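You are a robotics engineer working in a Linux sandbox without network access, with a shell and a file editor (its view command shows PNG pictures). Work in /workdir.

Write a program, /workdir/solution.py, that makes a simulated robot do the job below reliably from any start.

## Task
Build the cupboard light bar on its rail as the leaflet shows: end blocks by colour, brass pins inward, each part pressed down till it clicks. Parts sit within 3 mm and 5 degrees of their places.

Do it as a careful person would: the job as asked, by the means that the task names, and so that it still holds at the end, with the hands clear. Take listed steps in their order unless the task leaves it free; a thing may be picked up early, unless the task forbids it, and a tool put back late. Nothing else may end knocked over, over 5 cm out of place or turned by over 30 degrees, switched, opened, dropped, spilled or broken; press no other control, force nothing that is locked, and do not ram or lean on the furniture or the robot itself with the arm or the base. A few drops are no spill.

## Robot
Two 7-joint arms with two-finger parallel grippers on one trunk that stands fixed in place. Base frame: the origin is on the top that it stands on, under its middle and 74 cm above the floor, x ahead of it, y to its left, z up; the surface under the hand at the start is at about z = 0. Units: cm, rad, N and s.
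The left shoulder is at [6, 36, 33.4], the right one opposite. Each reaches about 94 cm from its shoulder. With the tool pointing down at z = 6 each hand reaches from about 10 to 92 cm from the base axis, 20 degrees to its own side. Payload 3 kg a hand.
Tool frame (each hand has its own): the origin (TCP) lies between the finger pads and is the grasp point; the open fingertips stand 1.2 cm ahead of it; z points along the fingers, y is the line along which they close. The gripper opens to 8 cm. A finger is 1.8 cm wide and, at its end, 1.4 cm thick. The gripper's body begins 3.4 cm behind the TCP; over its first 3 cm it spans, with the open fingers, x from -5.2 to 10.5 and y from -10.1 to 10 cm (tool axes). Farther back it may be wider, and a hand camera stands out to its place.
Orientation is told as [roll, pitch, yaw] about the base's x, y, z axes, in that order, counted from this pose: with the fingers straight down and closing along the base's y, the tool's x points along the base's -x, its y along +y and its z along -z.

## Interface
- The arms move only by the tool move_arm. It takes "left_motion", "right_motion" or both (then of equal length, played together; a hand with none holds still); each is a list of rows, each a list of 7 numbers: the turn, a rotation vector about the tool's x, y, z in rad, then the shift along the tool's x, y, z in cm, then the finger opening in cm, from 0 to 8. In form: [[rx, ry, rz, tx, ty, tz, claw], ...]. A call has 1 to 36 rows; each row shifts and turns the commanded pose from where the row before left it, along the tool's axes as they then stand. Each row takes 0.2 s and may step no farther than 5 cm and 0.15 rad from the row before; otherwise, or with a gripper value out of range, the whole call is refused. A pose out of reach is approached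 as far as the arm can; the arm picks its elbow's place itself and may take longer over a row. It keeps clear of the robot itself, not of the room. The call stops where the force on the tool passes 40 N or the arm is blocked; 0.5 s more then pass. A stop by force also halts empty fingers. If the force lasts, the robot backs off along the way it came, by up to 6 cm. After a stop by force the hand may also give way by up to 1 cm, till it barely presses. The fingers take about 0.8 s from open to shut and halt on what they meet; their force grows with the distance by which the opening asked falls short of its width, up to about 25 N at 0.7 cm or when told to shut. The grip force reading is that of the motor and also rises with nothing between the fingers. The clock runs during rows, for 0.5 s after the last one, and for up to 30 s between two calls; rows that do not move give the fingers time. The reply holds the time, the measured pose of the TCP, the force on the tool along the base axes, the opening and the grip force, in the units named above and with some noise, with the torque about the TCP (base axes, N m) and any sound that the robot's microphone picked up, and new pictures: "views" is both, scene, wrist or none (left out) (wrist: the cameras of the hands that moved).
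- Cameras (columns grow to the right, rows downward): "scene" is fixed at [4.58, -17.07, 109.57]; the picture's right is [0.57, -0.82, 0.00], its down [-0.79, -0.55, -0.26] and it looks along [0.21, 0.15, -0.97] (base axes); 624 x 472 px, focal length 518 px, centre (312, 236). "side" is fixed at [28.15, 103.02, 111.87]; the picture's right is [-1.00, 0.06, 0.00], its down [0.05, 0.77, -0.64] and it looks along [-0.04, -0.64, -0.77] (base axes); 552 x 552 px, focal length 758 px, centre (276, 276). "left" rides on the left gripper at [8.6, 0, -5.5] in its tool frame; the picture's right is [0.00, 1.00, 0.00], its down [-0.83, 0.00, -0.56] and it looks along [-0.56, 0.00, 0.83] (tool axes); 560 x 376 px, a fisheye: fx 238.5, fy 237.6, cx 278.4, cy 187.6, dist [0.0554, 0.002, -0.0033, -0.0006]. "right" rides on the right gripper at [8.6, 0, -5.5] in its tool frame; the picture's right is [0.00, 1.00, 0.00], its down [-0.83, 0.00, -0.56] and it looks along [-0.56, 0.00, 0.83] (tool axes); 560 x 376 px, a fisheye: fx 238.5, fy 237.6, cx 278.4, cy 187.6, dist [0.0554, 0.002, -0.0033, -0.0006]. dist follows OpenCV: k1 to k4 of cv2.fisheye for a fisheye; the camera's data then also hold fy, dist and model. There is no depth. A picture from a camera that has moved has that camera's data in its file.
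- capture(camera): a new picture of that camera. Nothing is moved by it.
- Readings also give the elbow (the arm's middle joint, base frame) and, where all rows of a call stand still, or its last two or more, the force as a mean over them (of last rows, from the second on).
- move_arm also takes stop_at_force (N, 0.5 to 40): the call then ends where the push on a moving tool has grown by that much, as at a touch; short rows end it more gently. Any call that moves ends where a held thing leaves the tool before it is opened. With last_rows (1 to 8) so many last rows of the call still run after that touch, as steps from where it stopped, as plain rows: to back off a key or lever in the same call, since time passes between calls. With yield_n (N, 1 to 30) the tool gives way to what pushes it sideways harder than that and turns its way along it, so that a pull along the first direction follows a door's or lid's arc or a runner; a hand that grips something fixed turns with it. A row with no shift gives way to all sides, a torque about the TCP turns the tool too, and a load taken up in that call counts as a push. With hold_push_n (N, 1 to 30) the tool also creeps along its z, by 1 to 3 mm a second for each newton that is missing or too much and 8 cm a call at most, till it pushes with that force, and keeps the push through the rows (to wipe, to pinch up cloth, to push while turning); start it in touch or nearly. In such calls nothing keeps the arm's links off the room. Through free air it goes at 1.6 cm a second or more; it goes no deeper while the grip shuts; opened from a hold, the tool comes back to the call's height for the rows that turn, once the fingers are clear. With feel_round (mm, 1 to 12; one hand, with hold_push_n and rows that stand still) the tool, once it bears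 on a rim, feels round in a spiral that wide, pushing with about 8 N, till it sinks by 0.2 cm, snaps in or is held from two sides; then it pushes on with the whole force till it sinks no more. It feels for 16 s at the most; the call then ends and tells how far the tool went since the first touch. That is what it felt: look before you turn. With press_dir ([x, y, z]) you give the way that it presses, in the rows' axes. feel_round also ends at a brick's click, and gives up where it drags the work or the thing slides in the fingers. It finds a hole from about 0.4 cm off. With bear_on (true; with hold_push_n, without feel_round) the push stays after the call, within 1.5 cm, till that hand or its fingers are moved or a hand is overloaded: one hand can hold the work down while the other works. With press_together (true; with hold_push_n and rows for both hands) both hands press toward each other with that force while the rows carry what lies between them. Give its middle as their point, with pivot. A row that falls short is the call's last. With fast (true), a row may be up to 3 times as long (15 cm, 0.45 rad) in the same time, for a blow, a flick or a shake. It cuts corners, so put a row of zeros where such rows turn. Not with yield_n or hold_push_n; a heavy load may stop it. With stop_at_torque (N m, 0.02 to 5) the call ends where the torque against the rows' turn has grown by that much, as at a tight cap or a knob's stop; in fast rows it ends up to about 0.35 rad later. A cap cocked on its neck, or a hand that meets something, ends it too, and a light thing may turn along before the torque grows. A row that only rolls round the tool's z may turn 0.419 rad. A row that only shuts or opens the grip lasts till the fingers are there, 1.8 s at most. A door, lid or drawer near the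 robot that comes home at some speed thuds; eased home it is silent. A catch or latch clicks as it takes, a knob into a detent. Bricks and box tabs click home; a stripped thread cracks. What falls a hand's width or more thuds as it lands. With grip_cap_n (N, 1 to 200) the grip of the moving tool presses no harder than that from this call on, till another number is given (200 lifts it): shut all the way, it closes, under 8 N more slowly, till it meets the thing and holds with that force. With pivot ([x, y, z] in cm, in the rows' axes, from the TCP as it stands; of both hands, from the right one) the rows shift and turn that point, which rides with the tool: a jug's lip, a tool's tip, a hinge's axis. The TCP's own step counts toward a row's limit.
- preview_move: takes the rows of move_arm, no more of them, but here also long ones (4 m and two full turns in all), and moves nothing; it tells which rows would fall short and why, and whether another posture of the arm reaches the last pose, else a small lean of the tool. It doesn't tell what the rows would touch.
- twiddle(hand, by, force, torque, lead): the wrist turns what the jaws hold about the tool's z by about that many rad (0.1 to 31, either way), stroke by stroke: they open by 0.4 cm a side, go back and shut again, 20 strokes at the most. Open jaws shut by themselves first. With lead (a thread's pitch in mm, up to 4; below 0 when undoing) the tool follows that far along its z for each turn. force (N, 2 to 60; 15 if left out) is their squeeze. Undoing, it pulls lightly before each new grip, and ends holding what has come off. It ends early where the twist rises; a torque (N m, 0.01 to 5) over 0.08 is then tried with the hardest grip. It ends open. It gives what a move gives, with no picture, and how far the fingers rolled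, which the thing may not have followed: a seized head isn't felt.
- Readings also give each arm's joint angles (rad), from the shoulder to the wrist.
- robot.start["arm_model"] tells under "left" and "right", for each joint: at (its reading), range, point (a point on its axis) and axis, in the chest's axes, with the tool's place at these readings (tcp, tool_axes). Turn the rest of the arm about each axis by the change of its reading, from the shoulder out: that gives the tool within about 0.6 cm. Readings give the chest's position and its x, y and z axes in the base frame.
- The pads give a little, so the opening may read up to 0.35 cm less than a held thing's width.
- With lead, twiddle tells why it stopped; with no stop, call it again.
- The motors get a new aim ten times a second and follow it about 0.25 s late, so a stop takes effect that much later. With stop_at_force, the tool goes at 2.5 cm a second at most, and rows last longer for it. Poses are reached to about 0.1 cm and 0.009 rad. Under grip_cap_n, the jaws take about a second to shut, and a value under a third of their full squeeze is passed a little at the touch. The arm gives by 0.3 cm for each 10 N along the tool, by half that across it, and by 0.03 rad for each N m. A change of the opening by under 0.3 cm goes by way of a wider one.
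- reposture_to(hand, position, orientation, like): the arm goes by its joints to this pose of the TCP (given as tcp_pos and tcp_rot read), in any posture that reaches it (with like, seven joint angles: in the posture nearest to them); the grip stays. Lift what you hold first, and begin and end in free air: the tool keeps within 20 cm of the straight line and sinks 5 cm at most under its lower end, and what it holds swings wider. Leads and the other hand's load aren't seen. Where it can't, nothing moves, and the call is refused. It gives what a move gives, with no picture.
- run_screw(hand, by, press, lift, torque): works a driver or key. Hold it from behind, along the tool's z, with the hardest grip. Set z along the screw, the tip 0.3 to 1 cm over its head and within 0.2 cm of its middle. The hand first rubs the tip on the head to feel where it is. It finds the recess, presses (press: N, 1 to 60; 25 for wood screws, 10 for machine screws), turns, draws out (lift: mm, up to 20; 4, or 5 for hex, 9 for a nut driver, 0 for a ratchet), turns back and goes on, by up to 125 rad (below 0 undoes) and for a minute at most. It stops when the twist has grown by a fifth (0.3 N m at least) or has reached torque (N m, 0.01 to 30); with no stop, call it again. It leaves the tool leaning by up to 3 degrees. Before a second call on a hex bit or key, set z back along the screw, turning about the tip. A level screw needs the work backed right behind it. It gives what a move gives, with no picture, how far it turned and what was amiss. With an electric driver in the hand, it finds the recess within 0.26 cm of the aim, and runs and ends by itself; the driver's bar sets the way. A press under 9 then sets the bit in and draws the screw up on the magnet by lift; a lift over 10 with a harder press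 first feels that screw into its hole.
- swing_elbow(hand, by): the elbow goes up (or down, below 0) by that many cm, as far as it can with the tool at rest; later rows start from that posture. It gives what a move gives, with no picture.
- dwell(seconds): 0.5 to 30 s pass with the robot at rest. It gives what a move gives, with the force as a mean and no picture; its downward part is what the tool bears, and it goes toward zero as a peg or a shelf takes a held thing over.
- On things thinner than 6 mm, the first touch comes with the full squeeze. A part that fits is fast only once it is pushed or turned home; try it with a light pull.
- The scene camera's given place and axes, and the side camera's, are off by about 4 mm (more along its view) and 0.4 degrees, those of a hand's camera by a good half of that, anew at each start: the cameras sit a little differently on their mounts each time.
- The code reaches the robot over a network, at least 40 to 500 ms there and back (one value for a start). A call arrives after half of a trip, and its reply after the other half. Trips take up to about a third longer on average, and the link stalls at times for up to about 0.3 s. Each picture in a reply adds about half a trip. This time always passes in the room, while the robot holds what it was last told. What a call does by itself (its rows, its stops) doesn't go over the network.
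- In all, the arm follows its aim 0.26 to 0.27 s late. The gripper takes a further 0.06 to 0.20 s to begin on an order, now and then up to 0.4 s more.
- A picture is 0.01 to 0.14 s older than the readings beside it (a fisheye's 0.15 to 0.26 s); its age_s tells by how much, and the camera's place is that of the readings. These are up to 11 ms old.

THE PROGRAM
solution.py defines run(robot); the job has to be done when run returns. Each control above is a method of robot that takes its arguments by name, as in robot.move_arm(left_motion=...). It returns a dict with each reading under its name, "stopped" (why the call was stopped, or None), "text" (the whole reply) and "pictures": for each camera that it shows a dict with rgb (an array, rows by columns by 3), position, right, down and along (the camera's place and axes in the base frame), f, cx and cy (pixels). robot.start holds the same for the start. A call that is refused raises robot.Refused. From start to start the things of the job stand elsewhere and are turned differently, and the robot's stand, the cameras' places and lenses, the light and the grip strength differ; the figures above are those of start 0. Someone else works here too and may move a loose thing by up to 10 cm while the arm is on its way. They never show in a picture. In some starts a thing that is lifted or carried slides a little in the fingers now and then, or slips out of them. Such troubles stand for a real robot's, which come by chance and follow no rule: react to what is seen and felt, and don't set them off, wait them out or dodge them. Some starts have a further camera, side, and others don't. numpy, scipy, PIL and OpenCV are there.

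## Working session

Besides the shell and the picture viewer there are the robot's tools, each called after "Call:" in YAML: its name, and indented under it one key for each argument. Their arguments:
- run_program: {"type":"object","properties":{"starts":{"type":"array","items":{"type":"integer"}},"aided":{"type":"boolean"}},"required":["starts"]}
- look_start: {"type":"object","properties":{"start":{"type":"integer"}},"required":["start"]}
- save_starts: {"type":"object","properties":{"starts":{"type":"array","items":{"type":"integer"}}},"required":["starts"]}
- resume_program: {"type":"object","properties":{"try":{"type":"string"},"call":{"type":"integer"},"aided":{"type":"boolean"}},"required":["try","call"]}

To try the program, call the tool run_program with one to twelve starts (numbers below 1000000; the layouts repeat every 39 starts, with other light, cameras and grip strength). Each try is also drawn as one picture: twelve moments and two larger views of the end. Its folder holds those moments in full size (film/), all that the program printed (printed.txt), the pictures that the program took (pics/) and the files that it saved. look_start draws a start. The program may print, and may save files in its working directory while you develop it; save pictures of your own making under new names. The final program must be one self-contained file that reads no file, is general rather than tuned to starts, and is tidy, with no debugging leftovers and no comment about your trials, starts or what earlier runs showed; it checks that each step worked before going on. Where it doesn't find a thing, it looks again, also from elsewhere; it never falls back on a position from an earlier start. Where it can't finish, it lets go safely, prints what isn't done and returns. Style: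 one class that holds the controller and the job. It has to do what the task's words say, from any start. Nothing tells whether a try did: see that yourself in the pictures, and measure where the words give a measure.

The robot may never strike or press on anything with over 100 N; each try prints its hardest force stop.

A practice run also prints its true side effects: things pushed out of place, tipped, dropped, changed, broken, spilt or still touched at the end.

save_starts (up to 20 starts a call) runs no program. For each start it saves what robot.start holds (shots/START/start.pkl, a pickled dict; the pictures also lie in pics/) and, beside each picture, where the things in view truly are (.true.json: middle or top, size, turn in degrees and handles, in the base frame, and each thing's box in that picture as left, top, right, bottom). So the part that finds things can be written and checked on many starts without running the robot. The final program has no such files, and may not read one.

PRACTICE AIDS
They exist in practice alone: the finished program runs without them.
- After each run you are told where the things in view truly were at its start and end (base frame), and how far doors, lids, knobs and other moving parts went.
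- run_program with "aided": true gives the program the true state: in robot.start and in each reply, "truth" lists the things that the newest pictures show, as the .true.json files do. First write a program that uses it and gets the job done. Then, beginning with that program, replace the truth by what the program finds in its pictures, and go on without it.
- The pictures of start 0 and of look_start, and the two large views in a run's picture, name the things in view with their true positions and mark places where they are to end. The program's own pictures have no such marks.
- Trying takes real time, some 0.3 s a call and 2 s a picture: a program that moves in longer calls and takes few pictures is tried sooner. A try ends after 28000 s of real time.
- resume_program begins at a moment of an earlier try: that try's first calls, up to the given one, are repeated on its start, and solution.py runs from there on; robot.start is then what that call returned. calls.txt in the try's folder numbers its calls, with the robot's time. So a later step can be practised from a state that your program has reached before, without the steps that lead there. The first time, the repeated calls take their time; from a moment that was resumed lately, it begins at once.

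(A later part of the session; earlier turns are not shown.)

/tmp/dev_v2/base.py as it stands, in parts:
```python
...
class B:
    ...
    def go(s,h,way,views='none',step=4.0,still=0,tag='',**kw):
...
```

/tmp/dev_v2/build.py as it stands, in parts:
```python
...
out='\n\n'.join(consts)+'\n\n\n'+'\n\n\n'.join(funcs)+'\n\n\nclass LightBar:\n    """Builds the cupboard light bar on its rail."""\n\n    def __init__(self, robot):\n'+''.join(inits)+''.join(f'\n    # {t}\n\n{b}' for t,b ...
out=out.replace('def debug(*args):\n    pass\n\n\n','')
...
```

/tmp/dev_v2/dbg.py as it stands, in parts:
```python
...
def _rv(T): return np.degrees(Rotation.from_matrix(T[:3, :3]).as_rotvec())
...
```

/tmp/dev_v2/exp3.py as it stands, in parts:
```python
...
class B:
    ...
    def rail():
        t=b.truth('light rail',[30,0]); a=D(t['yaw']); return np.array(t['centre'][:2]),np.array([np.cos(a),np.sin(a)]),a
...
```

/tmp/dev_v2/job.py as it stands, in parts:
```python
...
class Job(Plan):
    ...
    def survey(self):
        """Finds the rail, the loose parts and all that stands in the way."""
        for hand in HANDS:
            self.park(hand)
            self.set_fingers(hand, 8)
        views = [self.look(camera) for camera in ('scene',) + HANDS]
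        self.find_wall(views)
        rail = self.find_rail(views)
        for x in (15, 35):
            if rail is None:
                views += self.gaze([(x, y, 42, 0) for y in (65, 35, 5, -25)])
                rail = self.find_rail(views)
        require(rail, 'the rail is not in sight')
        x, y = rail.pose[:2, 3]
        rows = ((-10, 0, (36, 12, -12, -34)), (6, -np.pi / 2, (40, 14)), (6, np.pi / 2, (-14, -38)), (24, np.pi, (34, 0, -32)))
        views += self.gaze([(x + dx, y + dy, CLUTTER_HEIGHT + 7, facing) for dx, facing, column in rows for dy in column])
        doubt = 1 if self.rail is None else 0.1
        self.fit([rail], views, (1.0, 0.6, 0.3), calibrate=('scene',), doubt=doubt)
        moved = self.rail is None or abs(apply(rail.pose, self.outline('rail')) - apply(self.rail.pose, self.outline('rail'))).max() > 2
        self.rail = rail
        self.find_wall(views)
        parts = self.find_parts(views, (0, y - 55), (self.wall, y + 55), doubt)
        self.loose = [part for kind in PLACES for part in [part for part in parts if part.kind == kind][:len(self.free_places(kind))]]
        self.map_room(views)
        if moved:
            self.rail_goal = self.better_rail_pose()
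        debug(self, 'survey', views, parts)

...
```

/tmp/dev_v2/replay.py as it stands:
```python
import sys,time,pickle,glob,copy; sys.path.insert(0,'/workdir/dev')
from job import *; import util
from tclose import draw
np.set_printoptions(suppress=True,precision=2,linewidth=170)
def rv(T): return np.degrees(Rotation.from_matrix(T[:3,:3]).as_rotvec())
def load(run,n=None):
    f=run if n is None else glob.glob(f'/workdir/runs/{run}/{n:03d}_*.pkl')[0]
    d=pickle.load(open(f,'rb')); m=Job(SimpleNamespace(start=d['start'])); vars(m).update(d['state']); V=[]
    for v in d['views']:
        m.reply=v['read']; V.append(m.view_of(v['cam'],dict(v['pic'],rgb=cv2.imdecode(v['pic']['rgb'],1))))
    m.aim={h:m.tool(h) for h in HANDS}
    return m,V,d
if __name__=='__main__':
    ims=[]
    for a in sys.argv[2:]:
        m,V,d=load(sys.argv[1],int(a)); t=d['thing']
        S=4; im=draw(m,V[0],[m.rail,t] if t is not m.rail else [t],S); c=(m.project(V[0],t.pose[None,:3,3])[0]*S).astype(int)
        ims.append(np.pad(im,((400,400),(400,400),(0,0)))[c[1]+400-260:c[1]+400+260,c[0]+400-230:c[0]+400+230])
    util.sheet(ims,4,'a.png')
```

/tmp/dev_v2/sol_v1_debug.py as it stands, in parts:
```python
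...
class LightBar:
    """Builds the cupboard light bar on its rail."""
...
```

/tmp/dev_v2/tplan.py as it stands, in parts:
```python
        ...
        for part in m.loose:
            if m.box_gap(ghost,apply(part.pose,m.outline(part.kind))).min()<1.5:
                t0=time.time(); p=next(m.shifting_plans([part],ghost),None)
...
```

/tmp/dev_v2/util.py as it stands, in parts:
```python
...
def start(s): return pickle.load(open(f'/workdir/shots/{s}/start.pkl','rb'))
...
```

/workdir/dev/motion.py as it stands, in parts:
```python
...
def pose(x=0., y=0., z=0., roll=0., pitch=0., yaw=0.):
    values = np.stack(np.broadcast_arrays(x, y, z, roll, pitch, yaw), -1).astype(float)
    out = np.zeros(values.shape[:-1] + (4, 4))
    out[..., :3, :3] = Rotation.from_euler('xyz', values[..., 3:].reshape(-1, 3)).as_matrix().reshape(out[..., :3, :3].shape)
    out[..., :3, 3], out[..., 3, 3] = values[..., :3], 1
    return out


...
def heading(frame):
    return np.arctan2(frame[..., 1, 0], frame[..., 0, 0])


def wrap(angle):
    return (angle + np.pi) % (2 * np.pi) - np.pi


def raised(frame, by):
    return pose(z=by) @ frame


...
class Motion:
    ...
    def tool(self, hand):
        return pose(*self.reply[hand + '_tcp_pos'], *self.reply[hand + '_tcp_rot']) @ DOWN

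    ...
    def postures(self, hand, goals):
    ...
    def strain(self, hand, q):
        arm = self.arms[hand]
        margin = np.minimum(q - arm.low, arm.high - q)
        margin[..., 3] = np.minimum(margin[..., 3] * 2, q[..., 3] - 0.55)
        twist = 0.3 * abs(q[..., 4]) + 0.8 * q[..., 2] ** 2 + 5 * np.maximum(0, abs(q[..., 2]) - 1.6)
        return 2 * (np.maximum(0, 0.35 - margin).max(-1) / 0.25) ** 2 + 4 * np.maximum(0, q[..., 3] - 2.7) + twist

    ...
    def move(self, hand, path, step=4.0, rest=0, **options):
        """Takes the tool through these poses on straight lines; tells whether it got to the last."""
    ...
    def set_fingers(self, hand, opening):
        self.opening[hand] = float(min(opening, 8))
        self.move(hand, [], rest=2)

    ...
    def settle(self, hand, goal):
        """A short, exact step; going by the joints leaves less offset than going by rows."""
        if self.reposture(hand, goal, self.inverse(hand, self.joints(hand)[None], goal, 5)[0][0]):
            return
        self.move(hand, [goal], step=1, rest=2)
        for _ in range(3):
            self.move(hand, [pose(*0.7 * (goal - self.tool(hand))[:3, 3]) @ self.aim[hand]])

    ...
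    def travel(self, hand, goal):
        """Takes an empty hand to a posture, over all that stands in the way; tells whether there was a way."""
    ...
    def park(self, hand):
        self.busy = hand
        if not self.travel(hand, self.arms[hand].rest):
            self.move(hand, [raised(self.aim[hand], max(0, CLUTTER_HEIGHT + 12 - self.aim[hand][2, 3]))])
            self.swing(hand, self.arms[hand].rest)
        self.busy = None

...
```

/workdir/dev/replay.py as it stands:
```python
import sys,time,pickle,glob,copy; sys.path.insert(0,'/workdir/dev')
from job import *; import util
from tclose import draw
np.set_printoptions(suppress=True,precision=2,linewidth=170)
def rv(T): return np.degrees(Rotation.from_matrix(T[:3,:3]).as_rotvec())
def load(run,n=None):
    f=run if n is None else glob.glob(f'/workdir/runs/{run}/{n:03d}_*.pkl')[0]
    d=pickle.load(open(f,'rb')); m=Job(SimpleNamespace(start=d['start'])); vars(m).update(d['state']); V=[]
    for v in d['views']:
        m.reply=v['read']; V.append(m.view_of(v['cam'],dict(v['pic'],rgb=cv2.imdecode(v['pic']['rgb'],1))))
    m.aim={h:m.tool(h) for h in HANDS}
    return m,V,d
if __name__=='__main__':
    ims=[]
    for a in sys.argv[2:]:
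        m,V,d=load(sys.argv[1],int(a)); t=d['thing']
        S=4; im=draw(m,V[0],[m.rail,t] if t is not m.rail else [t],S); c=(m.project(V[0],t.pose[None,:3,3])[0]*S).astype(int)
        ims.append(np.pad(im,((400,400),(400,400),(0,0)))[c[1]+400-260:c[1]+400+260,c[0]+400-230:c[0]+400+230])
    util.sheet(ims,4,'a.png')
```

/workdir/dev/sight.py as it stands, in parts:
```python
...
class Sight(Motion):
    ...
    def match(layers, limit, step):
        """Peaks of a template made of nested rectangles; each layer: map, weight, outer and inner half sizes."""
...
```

```bash
cd /workdir/runs; head -14 019_start2/printed.txt | cut -c1-260; python - <<'E'
import sys; sys.path.insert(0,'/workdir/dev')
from replay import *
m,V,d=load('014_start2',41); print(m.rail.pose[:2,3], np.degrees(heading(m.rail.pose)), [f[2][:2,3] for f in d['fits']])
print((m.tool('left')@d['held'])[:3,3])
E
cd /workdir/dev; python replay.py 014_start2 41 44 48 49
```

```text
    [('light', [30.0, 5.9, 0.6], -89.0, 0), ('lamp ', [30.0, 0.9, 1.6], -89.0, 0), ('link ', [30.1, -4.1, 2.7], -89.0, 0), ('link ', [30.0, 5.9, 2.6], -89.0, 0), ('opal ', [29.8, 1.1, 3.2], -90.0, 0)]
down t 670.0 [29.76, 1.14, 4.1] err [-0.08 -0.03  1.19] [-0.002 -0.005  0.001] F [-0.8, -0.1, 1.6] op 3.54 33.5 stopped in row 6 (left hand): the force on the tool changed by as much as was asked; the commanded pose now lies on the row's line, as far along as 
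step0 t 671.7 [29.81, 1.21, 4.08] err [0.05 0.07 0.08] [-0.004  0.002  0.002] F [0.32, 1.15, 2.75] op 3.54 32.9  
    [('light', [30.0, 5.9, 0.6], -89.0, 0), ('lamp ', [30.0, 0.9, 1.6], -89.0, 0), ('link ', [30.1, -4.1, 2.7], -89.0, 0), ('link ', [30.0, 5.9, 2.6], -89.0, 0), ('opal ', [29.8, 1.1, 3.1], -90.0, 0)]
step1 t 673.7 [29.81, 1.19, 4.08] err [0.05 0.05 0.18] [-0.004  0.002  0.001] F [0.32, 0.52, 2.56] op 3.54 32.9  
    [('light', [30.0, 5.9, 0.6], -89.0, 0), ('lamp ', [30.0, 0.9, 1.6], -89.0, 0), ('link ', [30.1, -4.1, 2.7], -89.0, 0), ('link ', [30.0, 5.9, 2.6], -89.0, 0), ('opal ', [29.8, 1.1, 3.1], -90.0, 0)]
step2 t 675.9 [29.82, 1.21, 4.08] err [0.06 0.07 0.28] [-0.002  0.006  0.001] F [1.06, -0.98, 4.67] op 3.54 33.0  
    [('light', [30.0, 5.9, 0.6], -89.0, 0), ('lamp ', [30.0, 0.9, 1.6], -89.0, 0), ('link ', [30.1, -4.1, 2.7], -89.0, 0), ('link ', [30.0, 5.9, 2.6], -89.0, 0), ('opal ', [29.8, 1.1, 3.1], -90.0, 0)]
step3 t 678.0 [29.81, 1.19, 4.07] err [0.05 0.05 0.37] [-0.002  0.004  0.003] F [-0.56, 2.53, 10.38] op 3.54 32.8  
    [('light', [30.0, 5.9, 0.6], -89.0, 0), ('lamp ', [30.0, 0.9, 1.6], -89.0, 0), ('link ', [30.1, -4.1, 2.7], -89.0, 0), ('link ', [30.0, 5.9, 2.6], -89.0, 0), ('opal ', [29.8, 1.1, 3.1], -90.0, 0)]
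step4 t 680.2 [29.92, 1.15, 3.95] err [0.16 0.01 0.35] [-0.004  0.002  0.004] F [2.36, 0.27, 8.42] op 3.54 32.6  
    [('light', [30.0, 5.9, 0.6], -89.0, 0), ('lamp ', [30.0, 0.9, 1.6], -89.0, 0), ('link ', [30.1, -4.1, 2.7], -89.0, 0), ('link ', [30.0, 5.9, 2.6], -89.0, 0), ('opal ', [29.9, 1.1, 2.9], -90.0, 0)]
step5 t 682.3 [29.83, 1.17, 3.39] err [ 0.07  0.03 -0.11] [0.005 0.008 0.002] F [2.56, -0.27, 1.22] op 3.54 32.7  
    [('light', [29.8, 5.9, 0.6], -89.0, 0), ('lamp ', [29.9, 0.9, 1.6], -90.0, 0), ('link ', [29.9, -4.1, 2.7], -90.0, 0), ('link ', [29.8, 5.9, 2.6], -89.0, 0), ('opal ', [29.8, 1.1, 2.4], -90.0, 1)]
[29.76  6.36] -89.6373633648314 [array([29.75,  6.31]), array([29.75,  6.31])]
[29.8   1.28  2.11]
```

View /workdir/dev/a.png

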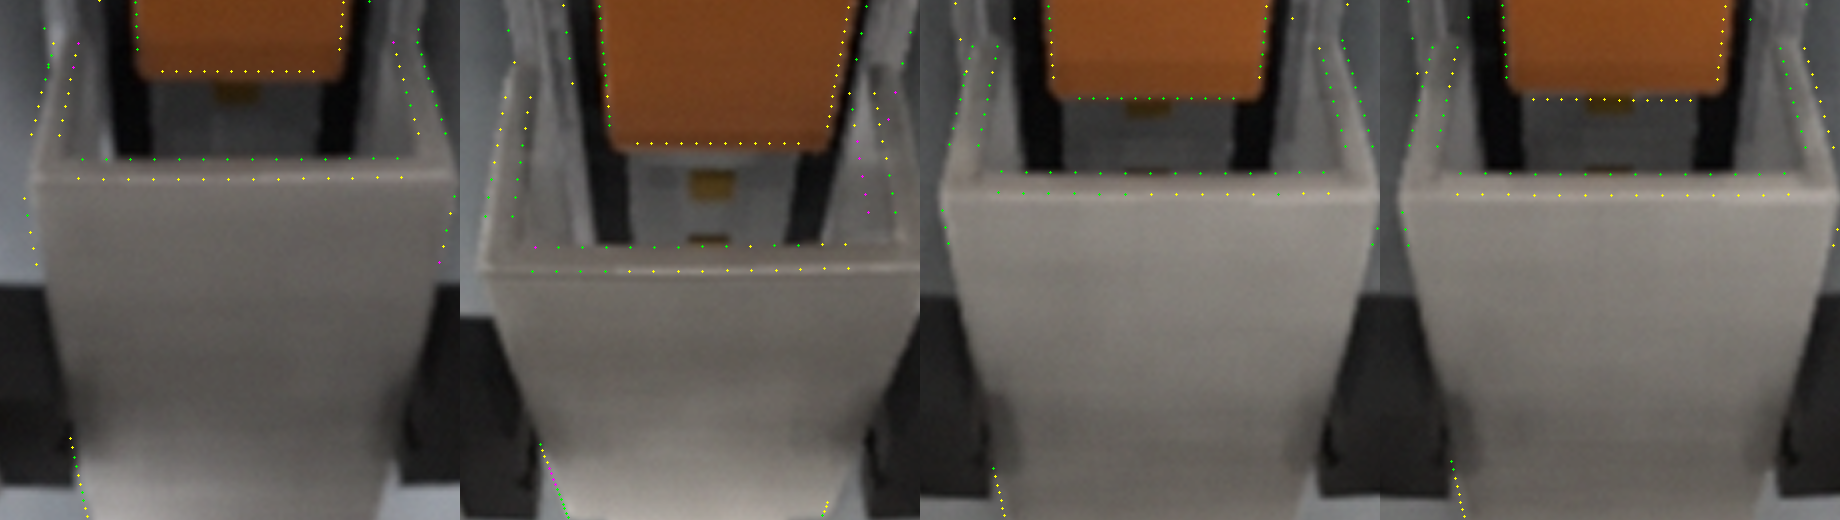

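```bash
cd /workdir/dev; cat util.py | head -60; cat tclose.py | head -24
```

```text
import numpy as np, cv2, pickle, json
from PIL import Image
def load(f):
    if f.endswith('.pkl'): return pickle.load(open(f,'rb'))['pic']
    d=json.load(open(f[:-4]+'.json')); d['rgb']=np.array(Image.open(f).convert('RGB')); return d
def project(c,P):
    P=np.asarray(P,float); d=P-np.asarray(c['position'])
    x=d@np.asarray(c['right']); y=d@np.asarray(c['down']); z=d@np.asarray(c['along'])
    if c.get('model')=='fisheye':
        r=np.hypot(x,y)+1e-12; th=np.arctan2(r,z); k=c['dist']; t2=th*th
        td=th*(1+t2*(k[0]+t2*(k[1]+t2*(k[2]+t2*k[3]))))
        return np.stack([c['cx']+c['f']*td*x/r,c['cy']+c['fy']*td*y/r],-1)
    return np.stack([c['cx']+c['f']*x/z,c['cy']+c['f']*y/z],-1)
def ray(c,uv):
    uv=np.asarray(uv,float)
    x=(uv[...,0]-c['cx'])/c['f']; y=(uv[...,1]-c['cy'])/c.get('fy',c['f']); z=np.ones_like(x)
    if c.get('model')=='fisheye':
        td=np.hypot(x,y)+1e-12; th=td.copy(); k=c['dist']
        for _ in range(10):
            t2=th*th; th=td/(1+t2*(k[0]+t2*(k[1]+t2*(k[2]+t2*k[3]))))
        x,y,z=np.sin(th)*x/td,np.sin(th)*y/td,np.cos(th)
    return x[...,None]*np.asarray(c['right'])+y[...,None]*np.asarray(c['down'])+z[...,None]*np.asarray(c['along'])
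def onz(c,uv,z):
    r=ray(c,uv); p=np.asarray(c['position']); return p+r*((z-p[2])/r[...,2])[...,None]
def plane(c,o,ex,ey,w,h,res):
    u=(np.arange(int(w/res))+.5)*res-w/2; v=(np.arange(int(h/res))+.5)*res-h/2
    P=np.asarray(o,float)+u[None,:,None]*np.asarray(ex,float)+v[:,None,None]*np.asarray(ey,float)
    uv=project(c,P).astype(np.float32)
    return cv2.remap(c['rgb'],uv[...,0],uv[...,1],cv2.INTER_CUBIC)
def sheet(ims,cols,name,gain=1.0):
    h=max(i.shape[0] for i in ims); w=max(i.shape[1] for i in ims)
    W=np.zeros((h*((len(ims)+cols-1)//cols),w*cols,3),np.uint8)
    for j,i in enumerate(ims):
        if i.ndim==2: i=np.dstack([i]*3)
        W[(j//cols)*h:(j//cols)*h+i.shape[0],(j%cols)*w:(j%cols)*w+i.shape[1]]=np.clip(i*gain,0,255)
    Image.fromarray(W).save(name)
def grid(im,w,h,res,step=1.0):
    im=im.copy()
    for u in np.arange(-int(w/2/step),int(w/2/step)+1)*step:
        x=int(round((u+w/2)/res-.5)); cv2.line(im,(x,0),(x,10),(0,255,0),1); cv2.putText(im,'%g'%u,(x+2,22),0,0.4,(0,255,0))
        for v in np.arange(-int(h/2/step),int(h/2/step)+1)*step:
            y=int(round((v+h/2)/res-.5)); cv2.circle(im,(x,y),1,(0,255,0),-1)
    return im
def top(c,x,y,z,yaw,w,h,res=0.02,g=True):
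    a=np.radians(yaw); ex=[np.cos(a),np.sin(a),0]; ey=[np.sin(a),-np.cos(a),0]
    im=plane(c,[x,y,z],ex,ey,w,h,res)
    return grid(im,w,h,res) if g else im
import glob
def start(s): return pickle.load(open(f'/workdir/shots/{s}/start.pkl','rb'))
def truth(s):
    th={}
    for f in glob.glob(f'/workdir/shots/{s}/pics/*.true.json'):
        for t in json.load(open(f))['things']: th[(t['name'],tuple(t['centre']))]=t
    return list(th.values())
def survey(n):
    f=sorted(glob.glob(f'/workdir/runs/*_start{n}/survey.pkl'))[-1]; d=pickle.load(open(f,'rb'))
    for v in d['views']: v['pic']['rgb']=cv2.imdecode(v['pic']['rgb'],1)
    return d
import sys,time,pickle; sys.path.insert(0,'/workdir/dev')
from sight import *; import util
np.set_printoptions(suppress=True,precision=3,linewidth=150)
KIND={'light rail':'rail','lamp module':'lamp','power block':'power block','sensor block':'sensor block','link piece':'link','opal cover':'cover'}
def draw(m,v,things,S=2):
    im=cv2.resize(np.clip(v.rgb*1.4,0,255).astype(np.uint8),None,fx=S,fy=S,interpolation=cv2.INTER_CUBIC)
    models=[m.model(t) for t in things]; solids=[(t.pose,b) for t,(_,b) in zip(things,models)]
    for t,(e,b) in zip(things,models):
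        f=m.edges(v,t.pose,e,solids,0.1)
        if f:
            for p,ms,w in zip(m.project(v,f[0]),f[1],f[3]):
                c=(0,255,0) if abs(ms)<.8 and w>.15 else (255,255,0) if w>.15 else (255,0,255)
                cv2.circle(im,tuple(np.rint((p+.5)*S-.5).astype(int)),1,c,-1)
    return im
if __name__=='__main__':
    st=util.start(4); m=Sight(SimpleNamespace(start=st)); m.view_of('right',st['pictures']['right'])
    ims=[]
    for n in sys.argv[1:]:
        d=pickle.load(open(f'/workdir/runs/005_start4/{n}.pkl','rb')); m.reply=d['read']; v=m.view_of('right',d['pic'])
        T=d['read']['truth']; tcp=m.tool('right')
        things=[]; m.seated=[]
        r=[t for t in T if t['name']=='light rail']
        rail=SimpleNamespace(kind='rail',pose=pose(*r[0]['centre'][:2],yaw=np.radians(r[0]['yaw'])))
        held=None
```

```bash
cd /workdir/dev; tail -3 ../runs/019_start2/calls.txt; cat > /tmp/e1.py <<'E'

def run(robot):
    b=B(robot); h='left'
    p,R=b.pose(h)
    def tr():
        T=robot.capture(camera=h)['truth']
        print('   ',[(t['name'][:5],t['centre'],t['yaw'],t['tilt']) for t in T if abs(t['centre'][0]-p[0])<3 and abs(t['centre'][1]-p[1])<4])
    for k in range(9):
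        q=b.cmd[h][0]
        b.go(h,[(q-(0,0,.15),R,0)],still=3,tag=f'step{k}'); 
        if b.last[h+'_force'][2]>26: break
    tr()
    for k in range(4):
        q=b.cmd[h][0]
        b.go(h,[(q-(0,0.1,-.1),R,0)],still=3,tag=f'side{k}'); tr()
E
cat base.py /tmp/e1.py > ../solution.py
```

```text
366 687.0 s capture
367 688.8 s move_arm
368 689.2 s capture
```

Call:
resume_program:
  try: "019_start2"
  call: 368
  aided: true

```text
start 2: the program ran to its end; ended at 713 s after 18 calls; force stops 0; side effects: lb cover0 is still touched; picture: runs/020_start2/film.png
truly, at the start (base frame, cm): light rail middle [29.9, 6.3, 0.6], turned -90.0 degrees; lamp module middle [58.1, 35.9, 1.1], turned 149.0 degrees; lamp module middle [21.2, 4.4, 1.1], turned -85.0 degrees; lamp module middle [38.4, 1.6, 1.1], turned -87.0 degrees; lamp module middle [39.5, -12.8, 1.1], turned -66.0 degrees; power block middle [40.3, 32.0, 1.1], turned -99.0 degrees; sensor block middle [40.8, -24.5, 1.1], turned 64.0 degrees; link piece middle [33.2, 36.1, 0.7], turned -148.0 degrees; link piece middle [35.6, 17.4, 0.7], turned 129.0 degrees; link piece middle [45.4, -12.4, 0.7], turned -93.0 degrees; link piece middle [45.9, -17.6, 0.7], turned -82.0 degrees; link piece middle [36.6, 23.6, 0.7], turned 83.0 degrees; opal cover middle [42.0, 23.1, 1.2], turned -88.0 degrees; opal cover middle [45.8, 9.2, 1.2], turned -118.0 degrees; opal cover middle [43.5, 0.0, 1.2], turned -90.0 degrees; opal cover middle [10.5, 5.7, 1.2], turned -165.0 degrees
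truly, at the end (base frame, cm): light rail middle [29.7, 5.9, 0.6], turned -90.0 degrees; lamp module middle [29.7, 10.9, 1.6], turned -89.0 degrees; lamp module middle [29.8, 0.9, 1.6], turned -90.0 degrees; lamp module middle [29.6, 20.9, 1.6], turned -90.0 degrees; lamp module middle [29.9, -9.1, 1.6], turned -89.0 degrees; power block middle [29.6, 28.0, 1.6], turned -89.0 degrees; sensor block middle [29.9, -16.2, 1.6], turned -90.0 degrees; link piece middle [29.9, -14.1, 2.6], turned -89.0 degrees; link piece middle [29.6, 16.0, 2.7], turned 90.0 degrees; link piece middle [29.8, -4.1, 2.7], turned -90.0 degrees; link piece middle [29.7, 5.9, 2.6], turned -89.0 degrees; link piece middle [29.6, 25.9, 2.6], turned 90.0 degrees; opal cover middle [29.8, 0.7, 1.6], turned -90.0 degrees; opal cover middle [45.8, 9.2, 1.2], turned -118.0 degrees; opal cover middle [43.5, 0.0, 1.2], turned -90.0 degrees; opal cover middle [10.5, 5.7, 1.2], turned -165.0 degrees
step0 t 690.9 [29.75, 1.1, 3.17] err [-0.09 -0.05 -0.04] [-0.002 -0.    -0.001] F [2.62, -0.94, 6.41] op 3.56 33.5  
step1 t 692.5 [29.74, 1.18, 2.74] err [-0.1   0.03 -0.32] [-0.004  0.002 -0.001] F [0.16, -0.42, 0.18] op 3.56 33.0  
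step2 t 694.2 [29.75, 1.16, 2.7] err [-0.09  0.01 -0.21] [-0.006  0.001 -0.001] F [0.29, 0.08, 1.4] op 3.56 32.9  
step3 t 695.9 [29.76, 1.19, 2.69] err [-0.08  0.04 -0.07] [-0.009 -0.001 -0.001] F [-0.24, -2.08, 2.25] op 3.56 32.6  
step4 t 697.6 [29.79, 1.17, 2.67] err [-0.05  0.02  0.06] [-0.011 -0.002 -0.001] F [-1.2, 1.4, 8.57] op 3.56 32.7  
step5 t 699.2 [29.82, 1.14, 2.64] err [-0.02 -0.01  0.18] [-0.011 -0.002 -0.001] F [-1.79, 1.83, 11.58] op 3.56 32.7  
step6 t 700.9 [29.85, 1.12, 2.63] err [ 0.01 -0.03  0.32] [-0.011 -0.004 -0.001] F [-3.28, 0.84, 16.67] op 3.56 33.0  
step7 t 702.5 [29.85, 1.11, 2.63] err [ 0.01 -0.04  0.47] [-0.011 -0.004 -0.001] F [-1.7, 1.39, 18.88] op 3.56 32.9  
step8 t 704.2 [29.86, 1.09, 2.63] err [ 0.02 -0.06  0.62] [-0.011 -0.004 -0.001] F [-2.04, 2.15, 21.76] op 3.56 33.1  
    [('lamp ', [29.8, 1.0, 1.6], -90.0, 0), ('opal ', [29.9, 1.0, 1.6], -90.0, 0)]
side0 t 706.3 [29.85, 1.03, 2.64] err [ 0.01 -0.02  0.53] [-0.011 -0.004 -0.001] F [-1.51, 4.48, 22.62] op 3.56 33.3  
    [('lamp ', [29.8, 1.0, 1.6], -90.0, 0), ('opal ', [29.9, 0.9, 1.6], -90.0, 0)]
side1 t 708.4 [29.86, 0.97, 2.64] err [0.02 0.02 0.43] [-0.011 -0.004 -0.001] F [-1.11, 3.58, 19.56] op 3.56 32.6  
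    [('lamp ', [29.8, 1.0, 1.6], -90.0, 0), ('opal ', [29.9, 0.9, 1.6], -90.0, 0)]
side2 t 710.6 [29.85, 0.89, 2.65] err [0.01 0.04 0.34] [-0.011 -0.004 -0.001] F [-0.23, 5.12, 17.44] op 3.56 33.0  
    [('lamp ', [29.8, 1.0, 1.6], -90.0, 0), ('opal ', [29.9, 0.8, 1.6], -90.0, 0)]
side3 t 712.8 [29.84, 0.84, 2.66] err [0.   0.09 0.25] [-0.011 -0.004 -0.001] F [0.72, 1.84, 11.68] op 3.56 33.4  
    [('lamp ', [29.8, 0.9, 1.6], -90.0, 0), ('opal ', [29.8, 0.7, 1.6], -90.0, 0)]
```

```bash
cd /workdir/dev; grep -B6 -A6 "heard: pop'" ../runs/014_start*/log.txt | grep -B7 -A5 -E "heard: pop', 'stopped" | cut -c1-220 | head -30; cat > /tmp/e1.py <<'E'

def run(robot):
    b=B(robot); h='left'
    p,R=b.pose(h)
    def tr():
        T=robot.capture(camera=h)['truth']
        print('   ',[(t['name'][:5],t['centre'],t['tilt']) for t in T if abs(t['centre'][0]-p[0])<3 and abs(t['centre'][1]-p[1])<7])
    for k in range(4):
        q=b.cmd[h][0]
        b.go(h,[(q+(0,0,.25),R,0)],still=3,tag=f'up{k}'); 
    tr()
    print({k:v for k,v in robot.capture(camera=h)['truth'][0].items()})
E
cat base.py /tmp/e1.py > ../solution.py
```

```text
(no output)
```

Call:
resume_program:
  try: "014_start2"
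  call: 350
  aided: true

```text
start 2: the program ran to its end; ended at 697 s after 6 calls; force stops 0; side effects: lb cover0 is still touched; picture: runs/021_start2/film.png
truly, at the start (base frame, cm): light rail middle [29.9, 6.3, 0.6], turned -90.0 degrees; lamp module middle [58.1, 35.9, 1.1], turned 149.0 degrees; lamp module middle [21.2, 4.4, 1.1], turned -85.0 degrees; lamp module middle [38.4, 1.6, 1.1], turned -87.0 degrees; lamp module middle [39.5, -12.8, 1.1], turned -66.0 degrees; power block middle [40.3, 32.0, 1.1], turned -99.0 degrees; sensor block middle [40.8, -24.5, 1.1], turned 64.0 degrees; link piece middle [33.2, 36.1, 0.7], turned -148.0 degrees; link piece middle [35.6, 17.4, 0.7], turned 129.0 degrees; link piece middle [45.4, -12.4, 0.7], turned -93.0 degrees; link piece middle [45.9, -17.6, 0.7], turned -82.0 degrees; link piece middle [36.6, 23.6, 0.7], turned 83.0 degrees; opal cover middle [42.0, 23.1, 1.2], turned -88.0 degrees; opal cover middle [45.8, 9.2, 1.2], turned -118.0 degrees; opal cover middle [43.5, 0.0, 1.2], turned -90.0 degrees; opal cover middle [10.5, 5.7, 1.2], turned -165.0 degrees
truly, at the end (base frame, cm): light rail middle [29.6, 6.1, 1.4], turned -90.0 degrees; lamp module middle [29.6, 11.1, 2.3], turned -89.0 degrees; lamp module middle [29.7, 1.1, 2.4], turned -90.0 degrees; lamp module middle [29.6, 21.1, 2.2], turned -90.0 degrees; lamp module middle [29.7, -8.9, 2.5], turned -90.0 degrees; power block middle [29.5, 28.2, 2.2], turned -90.0 degrees; sensor block middle [29.8, -16.0, 2.6], turned -90.0 degrees; link piece middle [29.7, -13.9, 3.6], turned -90.0 degrees; link piece middle [29.6, 16.0, 3.5], turned 90.0 degrees; link piece middle [29.7, -4.0, 3.7], turned -90.0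 degrees; link piece middle [29.6, 6.1, 3.4], turned -90.0 degrees; link piece middle [29.6, 26.1, 3.2], turned 90.0 degrees; opal cover middle [29.7, 1.1, 2.5], turned -89.0 degrees; opal cover middle [45.8, 9.2, 1.2], turned -118.0 degrees; opal cover middle [43.5, 0.0, 1.2], turned -90.0 degrees; opal cover middle [10.5, 5.7, 1.2], turned -165.0 degrees
up0 t 691.1 [29.72, 1.18, 2.86] err [-0.02  0.02 -0.07] [-0.005  0.001  0.002] F [-0.17, 0.0, -5.06] op 3.53 31.9  
up1 t 692.7 [29.78, 1.18, 3.12] err [ 0.04  0.02 -0.06] [-0.009 -0.     0.002] F [0.0, 0.25, -5.42] op 3.53 32.5  
up2 t 694.4 [29.7, 1.16, 3.35] err [-0.04  0.   -0.08] [-0.009 -0.     0.002] F [-0.06, 0.26, -5.5] op 3.53 32.9  
up3 t 696.0 [29.69, 1.16, 3.55] err [-0.05  0.   -0.13] [-0.009 -0.     0.002] F [0.21, 0.23, -5.57] op 3.53 32.6  
    [('light', [29.6, 6.1, 1.4], 1), ('lamp ', [29.7, 1.1, 2.4], 1), ('link ', [29.7, -4.0, 3.7], 1), ('link ', [29.6, 6.1, 3.4], 0), ('opal ', [29.7, 1.1, 2.5], 0)]
{'name': 'light rail', 'centre': [29.7, 6.1, 1.4], 'size': [50.5, 4.4, 1.2], 'yaw': -90.0, 'tilt': 1, 'foot_top_z': [0.6, 2.3]}
```

```bash
cd /workdir/dev; tail -1 ../runs/014_start2/calls.txt; cat > pull.py <<'E'

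def pull_test(m, robot):
    """Practice only: lifts each link, block and cover a little and reads the weight."""
    T = {tuple(t['centre']): t for t in robot.capture(camera='scene')['truth']}.values()
    rail = [t for t in T if t['name'] == 'light rail'][0]; out = []
    for t in sorted(T, key=lambda t: t['centre'][1]):
        if t['name'] not in ('link piece', 'opal cover'): continue
        x, y, z = t['centre']; h = 'left' if y > 8 else 'right'
        if m.busy not in (None, h): m.move(m.busy, [raised(m.aim[m.busy], 25)]); m.park(m.busy)
        yaw = np.radians(t['yaw']); yaw = wrap(2 * yaw) / 2
        P = pose(x, y, z + (1.1 if 'link' in t['name'] else 1.2), yaw=yaw if m.busy != h else yaw + np.pi * np.round(wrap(heading(m.aim[h] @ DOWN) - yaw) / np.pi)) @ DOWN
        if m.busy != h:
            q, good = m.postures(h, raised(P, 33)[None]); m.travel(h, q[np.where(good, m.strain(h, q), np.inf).argmin()])
        m.opening[h] = 3.2 if 'link' in t['name'] else 5
        m.move(h, [raised(P, 4)]); m.move(h, [P], step=.5, stop_at_force=6); m.set_fingers(h, 0)
        m.move(h, [raised(P, .5)], step=.25, rest=3); out.append((t['name'], y, m.reply[h + '_mean force'][2], m.reply[h + '_opening'], m.reply.get('heard')))
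        m.move(h, [P], step=.25); m.set_fingers(h, m.reply[h + '_opening'] + 1); m.move(h, [raised(P, 4)])
    print('PULL', out)

def run(robot):
    m = LightBar(robot); pull_test(m, robot)
E
sed -i 's/self\.outline(/outline(/g; s/m\.outline(/outline(/g' plan.py job.py tplan.py; python - <<'E'
import re
s=open('/workdir/dev/plan.py').read()
s=re.sub(r"    def outline\(self, kind\):\n.*\n.*\n\n","",s)
open('/workdir/dev/plan.py','w').write(s)
E
python - <<'E'
import re
s=open('/workdir/dev/pull.py').read()
s=s.replace("m = LightBar(robot); pull","robot.start.setdefault('arm_model', None); m = LightBar(robot); pull")
open('/workdir/dev/pull.py','w').write(s)
E
python build.py pull.py
```

```text
512 1143.9 s reposture_to
1324 lines
```

Call:
resume_program:
  try: "014_start2"
  call: 512
  aided: true

```text
start 2: the program crashed; ended at 1135 s after 5 calls; force stops 1, the hardest at 40 N; side effects: none; picture: runs/022_start2/film.png
truly, at the start (base frame, cm): light rail middle [29.9, 6.3, 0.6], turned -90.0 degrees; lamp module middle [58.1, 35.9, 1.1], turned 149.0 degrees; lamp module middle [21.2, 4.4, 1.1], turned -85.0 degrees; lamp module middle [38.4, 1.6, 1.1], turned -87.0 degrees; lamp module middle [39.5, -12.8, 1.1], turned -66.0 degrees; power block middle [40.3, 32.0, 1.1], turned -99.0 degrees; sensor block middle [40.8, -24.5, 1.1], turned 64.0 degrees; link piece middle [33.2, 36.1, 0.7], turned -148.0 degrees; link piece middle [35.6, 17.4, 0.7], turned 129.0 degrees; link piece middle [45.4, -12.4, 0.7], turned -93.0 degrees; link piece middle [45.9, -17.6, 0.7], turned -82.0 degrees; link piece middle [36.6, 23.6, 0.7], turned 83.0 degrees; opal cover middle [42.0, 23.1, 1.2], turned -88.0 degrees; opal cover middle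 [45.8, 9.2, 1.2], turned -118.0 degrees; opal cover middle [43.5, 0.0, 1.2], turned -90.0 degrees; opal cover middle [10.5, 5.7, 1.2], turned -165.0 degrees
truly, at the end (base frame, cm): light rail middle [13.6, 2.9, 0.6], turned -135.0 degrees; lamp module middle [17.2, 6.4, 1.6], turned -135.0 degrees; lamp module middle [10.1, -0.6, 1.7], turned -135.0 degrees; lamp module middle [24.3, 13.4, 1.6], turned -136.0 degrees; lamp module middle [2.9, -7.6, 1.6], turned -135.0 degrees; power block middle [29.4, 18.4, 1.6], turned -135.0 degrees; sensor block middle [-2.1, -12.6, 1.6], turned -135.0 degrees; link piece middle [-0.6, -11.1, 2.6], turned -135.0 degrees; link piece middle [20.8, 9.9, 2.7], turned 44.0 degrees; link piece middle [6.5, -4.1, 2.7], turned -137.0 degrees; link piece middle [13.6, 3.0, 2.7], turned -139.0 degrees; link piece middle [27.9, 17.0, 2.6], turned 44.0 degrees; opal cover middle [10.1, -0.6, 1.7], turned -135.0 degrees; opal cover middle [29.3, 21.5, 2.4], turned -95.0 degrees; opal cover middle [30.6, -8.8, 1.2], turned -87.0 degrees; opal cover middle [29.3, 11.4, 2.2], turned -94.0 degrees
Traceback (most recent call last):
  File "solution.py", line 1323, in run
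    robot.start.setdefault('arm_model', None); m = LightBar(robot); pull_test(m, robot)
                                                                    ~~~~~~~~~^^^^^^^^^^
  File "solution.py", line 1318, in pull_test
    m.move(h, [raised(P, .5)], step=.25, rest=3); out.append((t['name'], y, m.reply[h + '_mean force'][2], m.reply[h + '_opening'], m.reply.get('heard')))
                                                                            ~~~~~~~^^^^^^^^^^^^^^^^^^^
KeyError: 'right_mean force'
```

```bash
cd /workdir/dev; python - <<'E'
s=open('/workdir/dev/pull.py').read()
s=s.replace("m.reply[h + '_mean force'][2]","m.reply.get(h + '_mean force', m.reply[h + '_force'])[2]")
s=s[:s.index('def run(robot)')]
open('/workdir/dev/pull.py','w').write(s.replace("if t['name'] not in ('link piece', 'opal cover'): continue","if t['name'] not in ('link piece', 'opal cover') or t['foot_top_z'][0] < .3: continue"))
open('/tmp/e2.py','w').write('''
def run(robot):
    m = LightBar(robot); m.busy = 'left'; m.set_fingers('left', 4.5); m.move('left', [raised(m.aim['left'], 30)]); m.park('left'); pull_test(m, robot)
''')
E
python build.py pull.py /tmp/e2.py
```

```text
1325 lines
```

Call:
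resume_program:
  try: "014_start2"
  call: 350
  aided: true

```text
start 2: the program ran to its end; ended at 817 s after 57 calls; force stops 0; side effects: none; picture: runs/023_start2/film.png
truly, at the start (base frame, cm): light rail middle [29.9, 6.3, 0.6], turned -90.0 degrees; lamp module middle [58.1, 35.9, 1.1], turned 149.0 degrees; lamp module middle [21.2, 4.4, 1.1], turned -85.0 degrees; lamp module middle [38.4, 1.6, 1.1], turned -87.0 degrees; lamp module middle [39.5, -12.8, 1.1], turned -66.0 degrees; power block middle [40.3, 32.0, 1.1], turned -99.0 degrees; sensor block middle [40.8, -24.5, 1.1], turned 64.0 degrees; link piece middle [33.2, 36.1, 0.7], turned -148.0 degrees; link piece middle [35.6, 17.4, 0.7], turned 129.0 degrees; link piece middle [45.4, -12.4, 0.7], turned -93.0 degrees; link piece middle [45.9, -17.6, 0.7], turned -82.0 degrees; link piece middle [36.6, 23.6, 0.7], turned 83.0 degrees; opal cover middle [42.0, 23.1, 1.2], turned -88.0 degrees; opal cover middle [45.8, 9.2, 1.2], turned -118.0 degrees; opal cover middle [43.5, 0.0, 1.2], turned -90.0 degrees; opal cover middle [10.5, 5.7, 1.2], turned -165.0 degrees
truly, at the end (base frame, cm): light rail middle [29.6, 6.0, 0.6], turned -90.0 degrees; lamp module middle [29.6, 11.0, 1.6], turned -90.0 degrees; lamp module middle [29.7, 1.1, 1.6], turned -90.0 degrees; lamp module middle [29.6, 21.0, 1.6], turned -90.0 degrees; lamp module middle [29.7, -9.0, 1.6], turned -90.0 degrees; power block middle [29.6, 28.1, 1.6], turned -90.0 degrees; sensor block middle [29.7, -16.1, 1.6], turned -90.0 degrees; link piece middle [29.7, -14.0, 2.7], turned -90.0 degrees; link piece middle [29.6, 16.0, 2.6], turned 89.0 degrees; link piece middle [29.7, -3.9, 2.7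], turned -90.0 degrees; link piece middle [29.6, 6.0, 2.6], turned -89.0 degrees; link piece middle [29.6, 26.0, 2.6], turned 90.0 degrees; opal cover middle [29.7, 1.0, 1.7], turned -90.0 degrees; opal cover middle [45.8, 9.2, 1.2], turned -118.0 degrees; opal cover middle [43.5, 0.0, 1.2], turned -90.0 degrees; opal cover middle [10.5, 5.7, 1.2], turned -165.0 degrees
PULL [('link piece', -13.9, -0.34, 1.79, 'pop'), ('link piece', -3.9, -0.02, 1.74, None), ('opal cover', 1.1, -0.23, 3.52, 'pop'), ('link piece', 6.1, -5.43, 1.76, 'snap'), ('link piece', 16.1, 0.17, 1.71, None), ('link piece', 26.1, 0.6, 0.0, None)]
```

```bash
cd /workdir/dev; cat > /tmp/e2.py <<'E'

def run(robot):
    m = LightBar(robot); h = m.busy = 'left'; m.opening[h] = 0
    ev = []
    note = m.note
    def n2(r):
        note(r)
        if r.get('heard'): ev.append(r['heard'])
    m.note = n2
    def tr():
        T = {tuple(t['centre']): t for c in ('scene', h) for t in robot.capture(camera=c)['truth']}.values()
        on = [t for t in T if 'cover' not in t['name'] and abs(t['centre'][0] - 30) < 2]
        r = [t for t in on if 'rail' in t['name']][0]
        P = np.array([t['centre'][:2] for t in on]); u = np.array([min((0, 5, -5, 10, -10, 15, -15, 20, -20, 22.05, -22.05), key=lambda u: abs(r['centre'][1] - u - t['centre'][1])) for t in on])
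        A = np.linalg.lstsq(np.c_[u * 0 + 1, u], P, rcond=None)[0]
        c = min([t for t in T if 'cover' in t['name']], key=lambda t: abs(t['centre'][0] - 30) + abs(t['centre'][1] - 1))
        return pose(*A[0], yaw=np.arctan2(A[1, 1], A[1, 0])), np.array(c['centre']), [t['centre'][2] for t in on if 'link' in t['name']]
    T0 = m.tool(h); off = []
    for k in range(6):
        m.move(h, [pose(0.03 * k, 0.037 * k, 0.3 + 0.03 * k) @ T0]); R, c, _ = tr(); off.append((np.linalg.inv(m.tool(h)) @ np.r_[c, 1])[:3])
    off = np.mean(off, 0); print('off', off); off[1] = 0
    flip = np.pi * (np.cos(heading(T0 @ DOWN) - heading(R)) < 0)
    def rel(R): 
        D = np.linalg.inv(R @ pose(5, 0, 1.65)) @ m.tool(h) @ pose(*off) @ DOWN @ pose(yaw=flip)
        return D[:3, 3].round(2).tolist(), _rv(D).round(1).tolist()
    for du, dv in ((0, 0), (0.08, 0), (-0.08, 0), (0, 0.06), (0, -0.06), (0, 0)):
        R, c, _ = tr(); seat = R @ pose(5 + du, dv, 1.65, yaw=flip) @ DOWN @ pose(*-off)
        m.settle(h, raised(seat, 1.6)); print('TRY', du, dv, rel(R)); ev.clear()
        for z in (0.6, 0.3, 0.1, -0.1, -0.3, -0.5):
            m.move(h, [raised(seat, z)], step=0.1, rest=2, stop_at_force=12)
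            if z < 0.2 or ev: print('  ', z, rel(tr()[0]), m.reply[h + '_force'], ev)
            if ev: break
        if ev:
            ev.clear(); m.move(h, [pose(*m.tool(h)[:3, 3]) @ R @ pose(*-R[:3, 3] @ R[:3, :3]) @ pose(roll=0.06) @ np.linalg.inv(R @ pose(*-R[:3, 3] @ R[:3, :3])) @ pose(*-m.tool(h)[:3, 3]) @ raised(m.tool(h), 0.6)], step=0.2)
            m.move(h, [raised(seat, 1.6)], step=0.3); print('  out', ev, m.reply[h + '_force'])
            if not ev: break
        else: m.move(h, [raised(seat, 1.6)], step=0.3); print('  lifted', ev, m.reply[h + '_force'])
E
python build.py /tmp/e2.py
```

```text
1340 lines
```

Call:
resume_program:
  try: "014_start2"
  call: 348
  aided: true

```text
start 2: the program ran to its end; ended at 804 s after 126 calls; force stops 0; side effects: lb cover0 is still touched; picture: runs/024_start2/film.png
truly, at the start (base frame, cm): light rail middle [29.9, 6.3, 0.6], turned -90.0 degrees; lamp module middle [58.1, 35.9, 1.1], turned 149.0 degrees; lamp module middle [21.2, 4.4, 1.1], turned -85.0 degrees; lamp module middle [38.4, 1.6, 1.1], turned -87.0 degrees; lamp module middle [39.5, -12.8, 1.1], turned -66.0 degrees; power block middle [40.3, 32.0, 1.1], turned -99.0 degrees; sensor block middle [40.8, -24.5, 1.1], turned 64.0 degrees; link piece middle [33.2, 36.1, 0.7], turned -148.0 degrees; link piece middle [35.6, 17.4, 0.7], turned 129.0 degrees; link piece middle [45.4, -12.4, 0.7], turned -93.0 degrees; link piece middle [45.9, -17.6, 0.7], turned -82.0 degrees; link piece middle [36.6, 23.6, 0.7], turned 83.0 degrees; opal cover middle [42.0, 23.1, 1.2], turned -88.0 degrees; opal cover middle [45.8, 9.2, 1.2], turned -118.0 degrees; opal cover middle [43.5, 0.0, 1.2], turned -90.0 degrees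; opal cover middle [10.5, 5.7, 1.2], turned -165.0 degrees
truly, at the end (base frame, cm): light rail middle [29.9, 5.9, 0.6], turned -89.0 degrees; lamp module middle [29.8, 10.9, 1.6], turned -89.0 degrees; lamp module middle [30.0, 0.9, 1.6], turned -89.0 degrees; lamp module middle [29.7, 20.9, 1.6], turned -89.0 degrees; lamp module middle [30.1, -9.1, 1.6], turned -89.0 degrees; power block middle [29.6, 28.0, 1.6], turned -89.0 degrees; sensor block middle [30.2, -16.2, 1.6], turned -89.0 degrees; link piece middle [30.2, -14.1, 2.6], turned -89.0 degrees; link piece middle [29.7, 15.9, 2.7], turned 90.0 degrees; link piece middle [30.1, -4.1, 2.7], turned -89.0 degrees; link piece middle [29.9, 5.9, 2.6], turned -89.0 degrees; link piece middle [29.6, 25.9, 2.6], turned 91.0 degrees; opal cover middle [30.0, 1.0, 3.3], turned -89.0 degrees; opal cover middle [45.8, 9.2, 1.2], turned -118.0 degrees; opal cover middle [43.5, 0.0, 1.2], turned -90.0 degrees; opal cover middle [10.5, 5.7, 1.2], turned -165.0 degrees
off [-0.09  0.03  1.02]
TRY 0 0 ([-0.02, -0.04, 1.57], [0.2, 0.1, -0.2])
   0.1 ([0.05, -0.03, 0.06], [0.2, 0.1, -0.2]) [0.1, 0.6, -0.3] []
   -0.1 ([0.08, -0.02, -0.01], [0.2, -0.0, -0.2]) [0.3, 0.0, 2.5] []
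   -0.3 ([0.1, -0.0, -0.02], [0.2, -0.1, -0.3]) [-0.7, -0.3, 7.2] []
   -0.5 ([0.12, 0.05, -0.03], [0.2, -0.1, -0.2]) [-2.6, 4.7, 16.7] []
  lifted [] [-0.4, 0.2, 0.5]
TRY 0.08 0 ([0.05, 0.04, 1.62], [0.2, 0.1, -0.2])
   0.1 ([0.16, -0.0, 0.11], [0.2, 0.1, -0.2]) [0.6, -0.4, -0.5] []
   -0.1 ([0.17, -0.0, 0.0], [0.2, -0.1, -0.2]) [0.9, -0.7, 1.8] []
   -0.3 ([0.16, -0.03, -0.01], [0.3, -0.1, -0.2]) [0.3, -1.2, 6.9] []
   -0.5 ([0.17, -0.05, -0.01], [0.3, -0.1, -0.2]) [-0.5, 1.7, 11.2] []
  lifted [] [-0.4, 0.1, 0.1]
TRY -0.08 0 ([-0.08, -0.04, 1.63], [0.2, -0.0, -0.2])
   0.1 ([-0.1, -0.03, 0.18], [0.2, 0.1, -0.2]) [0.1, 0.2, -0.1] []
   -0.1 ([-0.13, -0.05, -0.02], [0.2, -0.1, -0.2]) [0.0, -2.4, 3.4] []
   -0.3 ([-0.11, -0.04, -0.03], [0.2, -0.0, -0.2]) [-1.6, 0.3, 8.4] []
   -0.5 ([-0.05, -0.01, -0.01], [0.3, -0.1, -0.2]) [0.1, 2.3, 12.7] []
  lifted [] [0.3, 0.7, 0.2]
TRY 0 0.06 ([-0.02, 0.04, 1.56], [0.2, 0.1, -0.2])
   0.1 ([-0.01, 0.07, 0.1], [0.2, 0.1, -0.4]) [-0.5, -0.5, -1.2] []
   -0.1 ([0.08, -0.02, -0.01], [0.2, -0.0, -0.4]) [-0.7, 1.5, 3.0] []
   -0.3 ([0.11, 0.0, -0.02], [0.2, -0.0, -0.4]) [-0.3, 1.5, 8.8] []
   -0.5 ([0.16, 0.01, 0.0], [0.3, -0.1, -0.4]) [0.3, 0.7, 12.9] []
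  lifted [] [-0.7, 0.7, -0.2]
TRY 0 -0.06 ([-0.02, -0.09, 1.61], [0.2, 0.1, -0.2])
   0.1 ([0.04, -0.04, 0.1], [0.2, 0.1, -0.3]) [0.2, -0.1, 0.0] []
   -0.1 ([0.04, 0.08, -0.01], [0.2, -0.0, -0.1]) [-0.8, 0.3, 3.7] []
   -0.3 ([0.05, 0.07, -0.02], [0.3, -0.1, -0.1]) [0.1, 0.6, 7.1] []
   -0.5 ([0.06, 0.06, -0.01], [0.2, -0.0, -0.1]) [0.2, 0.7, 1.6] []
  lifted [] [0.1, -0.5, -0.3]
TRY 0 0 ([0.03, -0.03, 1.6], [-0.0, 0.1, 0.1])
   0.1 ([0.09, -0.01, 0.07], [-0.0, 0.1, 0.1]) [-0.9, -0.5, -0.2] []
   -0.1 ([0.03, 0.06, 0.0], [0.0, -0.1, 0.1]) [-1.0, -0.2, 2.7] []
   -0.3 ([0.04, 0.05, -0.01], [0.1, 0.0, 0.1]) [0.0, 1.4, 8.2] []
   -0.5 ([0.08, 0.05, -0.01], [0.1, -0.1, 0.1]) [-0.6, -0.4, 12.7] []
  lifted [] [0.2, 0.6, -0.1]
```

```bash
cd /workdir/runs; cat > /tmp/tab2.py <<'E'
import glob,re,sys
for f in sorted(glob.glob(f'/workdir/runs/{sys.argv[1]}_start*/log.txt')):
    out=[]; snd=''; ry=None
    for l in open(f):
        m=re.search(r'rail \[ *([-\d.]+) +([-\d.]+) *\] ([-\d.]+)',l)
        if m and ry is None: ry=float(m.group(2)); 
        m=re.match(r'\d+ plan (\w+).*-> \[ *([-\d.]+) +([-\d.]+) +([-\d.]+) *\]',l)
        if m and float(m.group(4))>0: out.append(f"| {m.group(1)[:2]}{float(m.group(3))-ry:+.0f}")
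        m=re.search(r"heard:? ([a-z, ]+)",l)
        if m: snd+=m.group(1).strip().replace('snap','S').replace('pop','P').replace(', ','')
        m=re.match(r'  press (\w+)',l)
        if m: out.append(('f' if m.group(1)=='feel' else '')+(snd or '-')); snd=''
        elif snd and 'SEATED' in l: out.append('('+snd+')'); snd=''
    s=' '.join(out)
    if 'co' in s: print(f.split('/')[-2][4:],s)
E
python /tmp/tab2.py 014; for r in 011 012 013; do ls -d ${r}_* | tr '\n' ' '; done
```

```text
start11 | la-15 S | la-5 S | la+5 S | la+15 | la+15 S | po+22 S | se-22 S | li-10 S | li-0 S | li+10 S | li-20 | li-20 S | li+20 S | co-5 - fPPPS | co+5 S | co-15 - fPPS | co+15 S
start13 | la-15 S | la-5 S | la+5 S | la+15 S | po+22 S | se-22 S | li-0 - fS | li+20 S | li-10 S | li-20 - fS | li+10 S | co-5 S | co-15 S | co+5 | co+5 S | co+15 S
start2 | la-15 S | la-5 S | la+5 S | la+15 S | po+22 S | se-22 S | li+10 S | li+20 S | li-10 S | li-0 S | li-20 - fS | co-5 - fPPS | co+5 - f- - f- | co+5 - fP - f- | co+5 - f- - f- | co+5 - fPS | co-15 - fPS | co+15 S
start3 | la-15 S | la-5 S | la+5 S | la+15 S | po+22 S | se-22 S | li-20 S | li-0 | li+20 S | li-10 S | li-0 S | li+10 S | co-5 - fPP - fPS | co+15 S | co-15 - fPS | co+5 S
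start7 | la-15 S | la-5 | la-5 S | la+5 S | la+15 S | po+22 S | se-22 S | li-0 - fS | li-10 - fS | li-20 - f- SP fS | li+20 - fS | li+10 S | co+5 - fP - fP | co-5 - f- - fPS | co-15 S | co+5 S | co+15 S
start9 | la+15 | la-15 S | la-5 S | la+5 S | la+15 S | po+22 S | se-22 S | li+20 S | li-20 | li-20 | li-10 S | li+10 S | li-0 S | li-20 - fS | co+15 - fPPS | co-15 S | co+4 - fPS | co-5 S
011_start21 011_start4 012_start21 013_start4 
```

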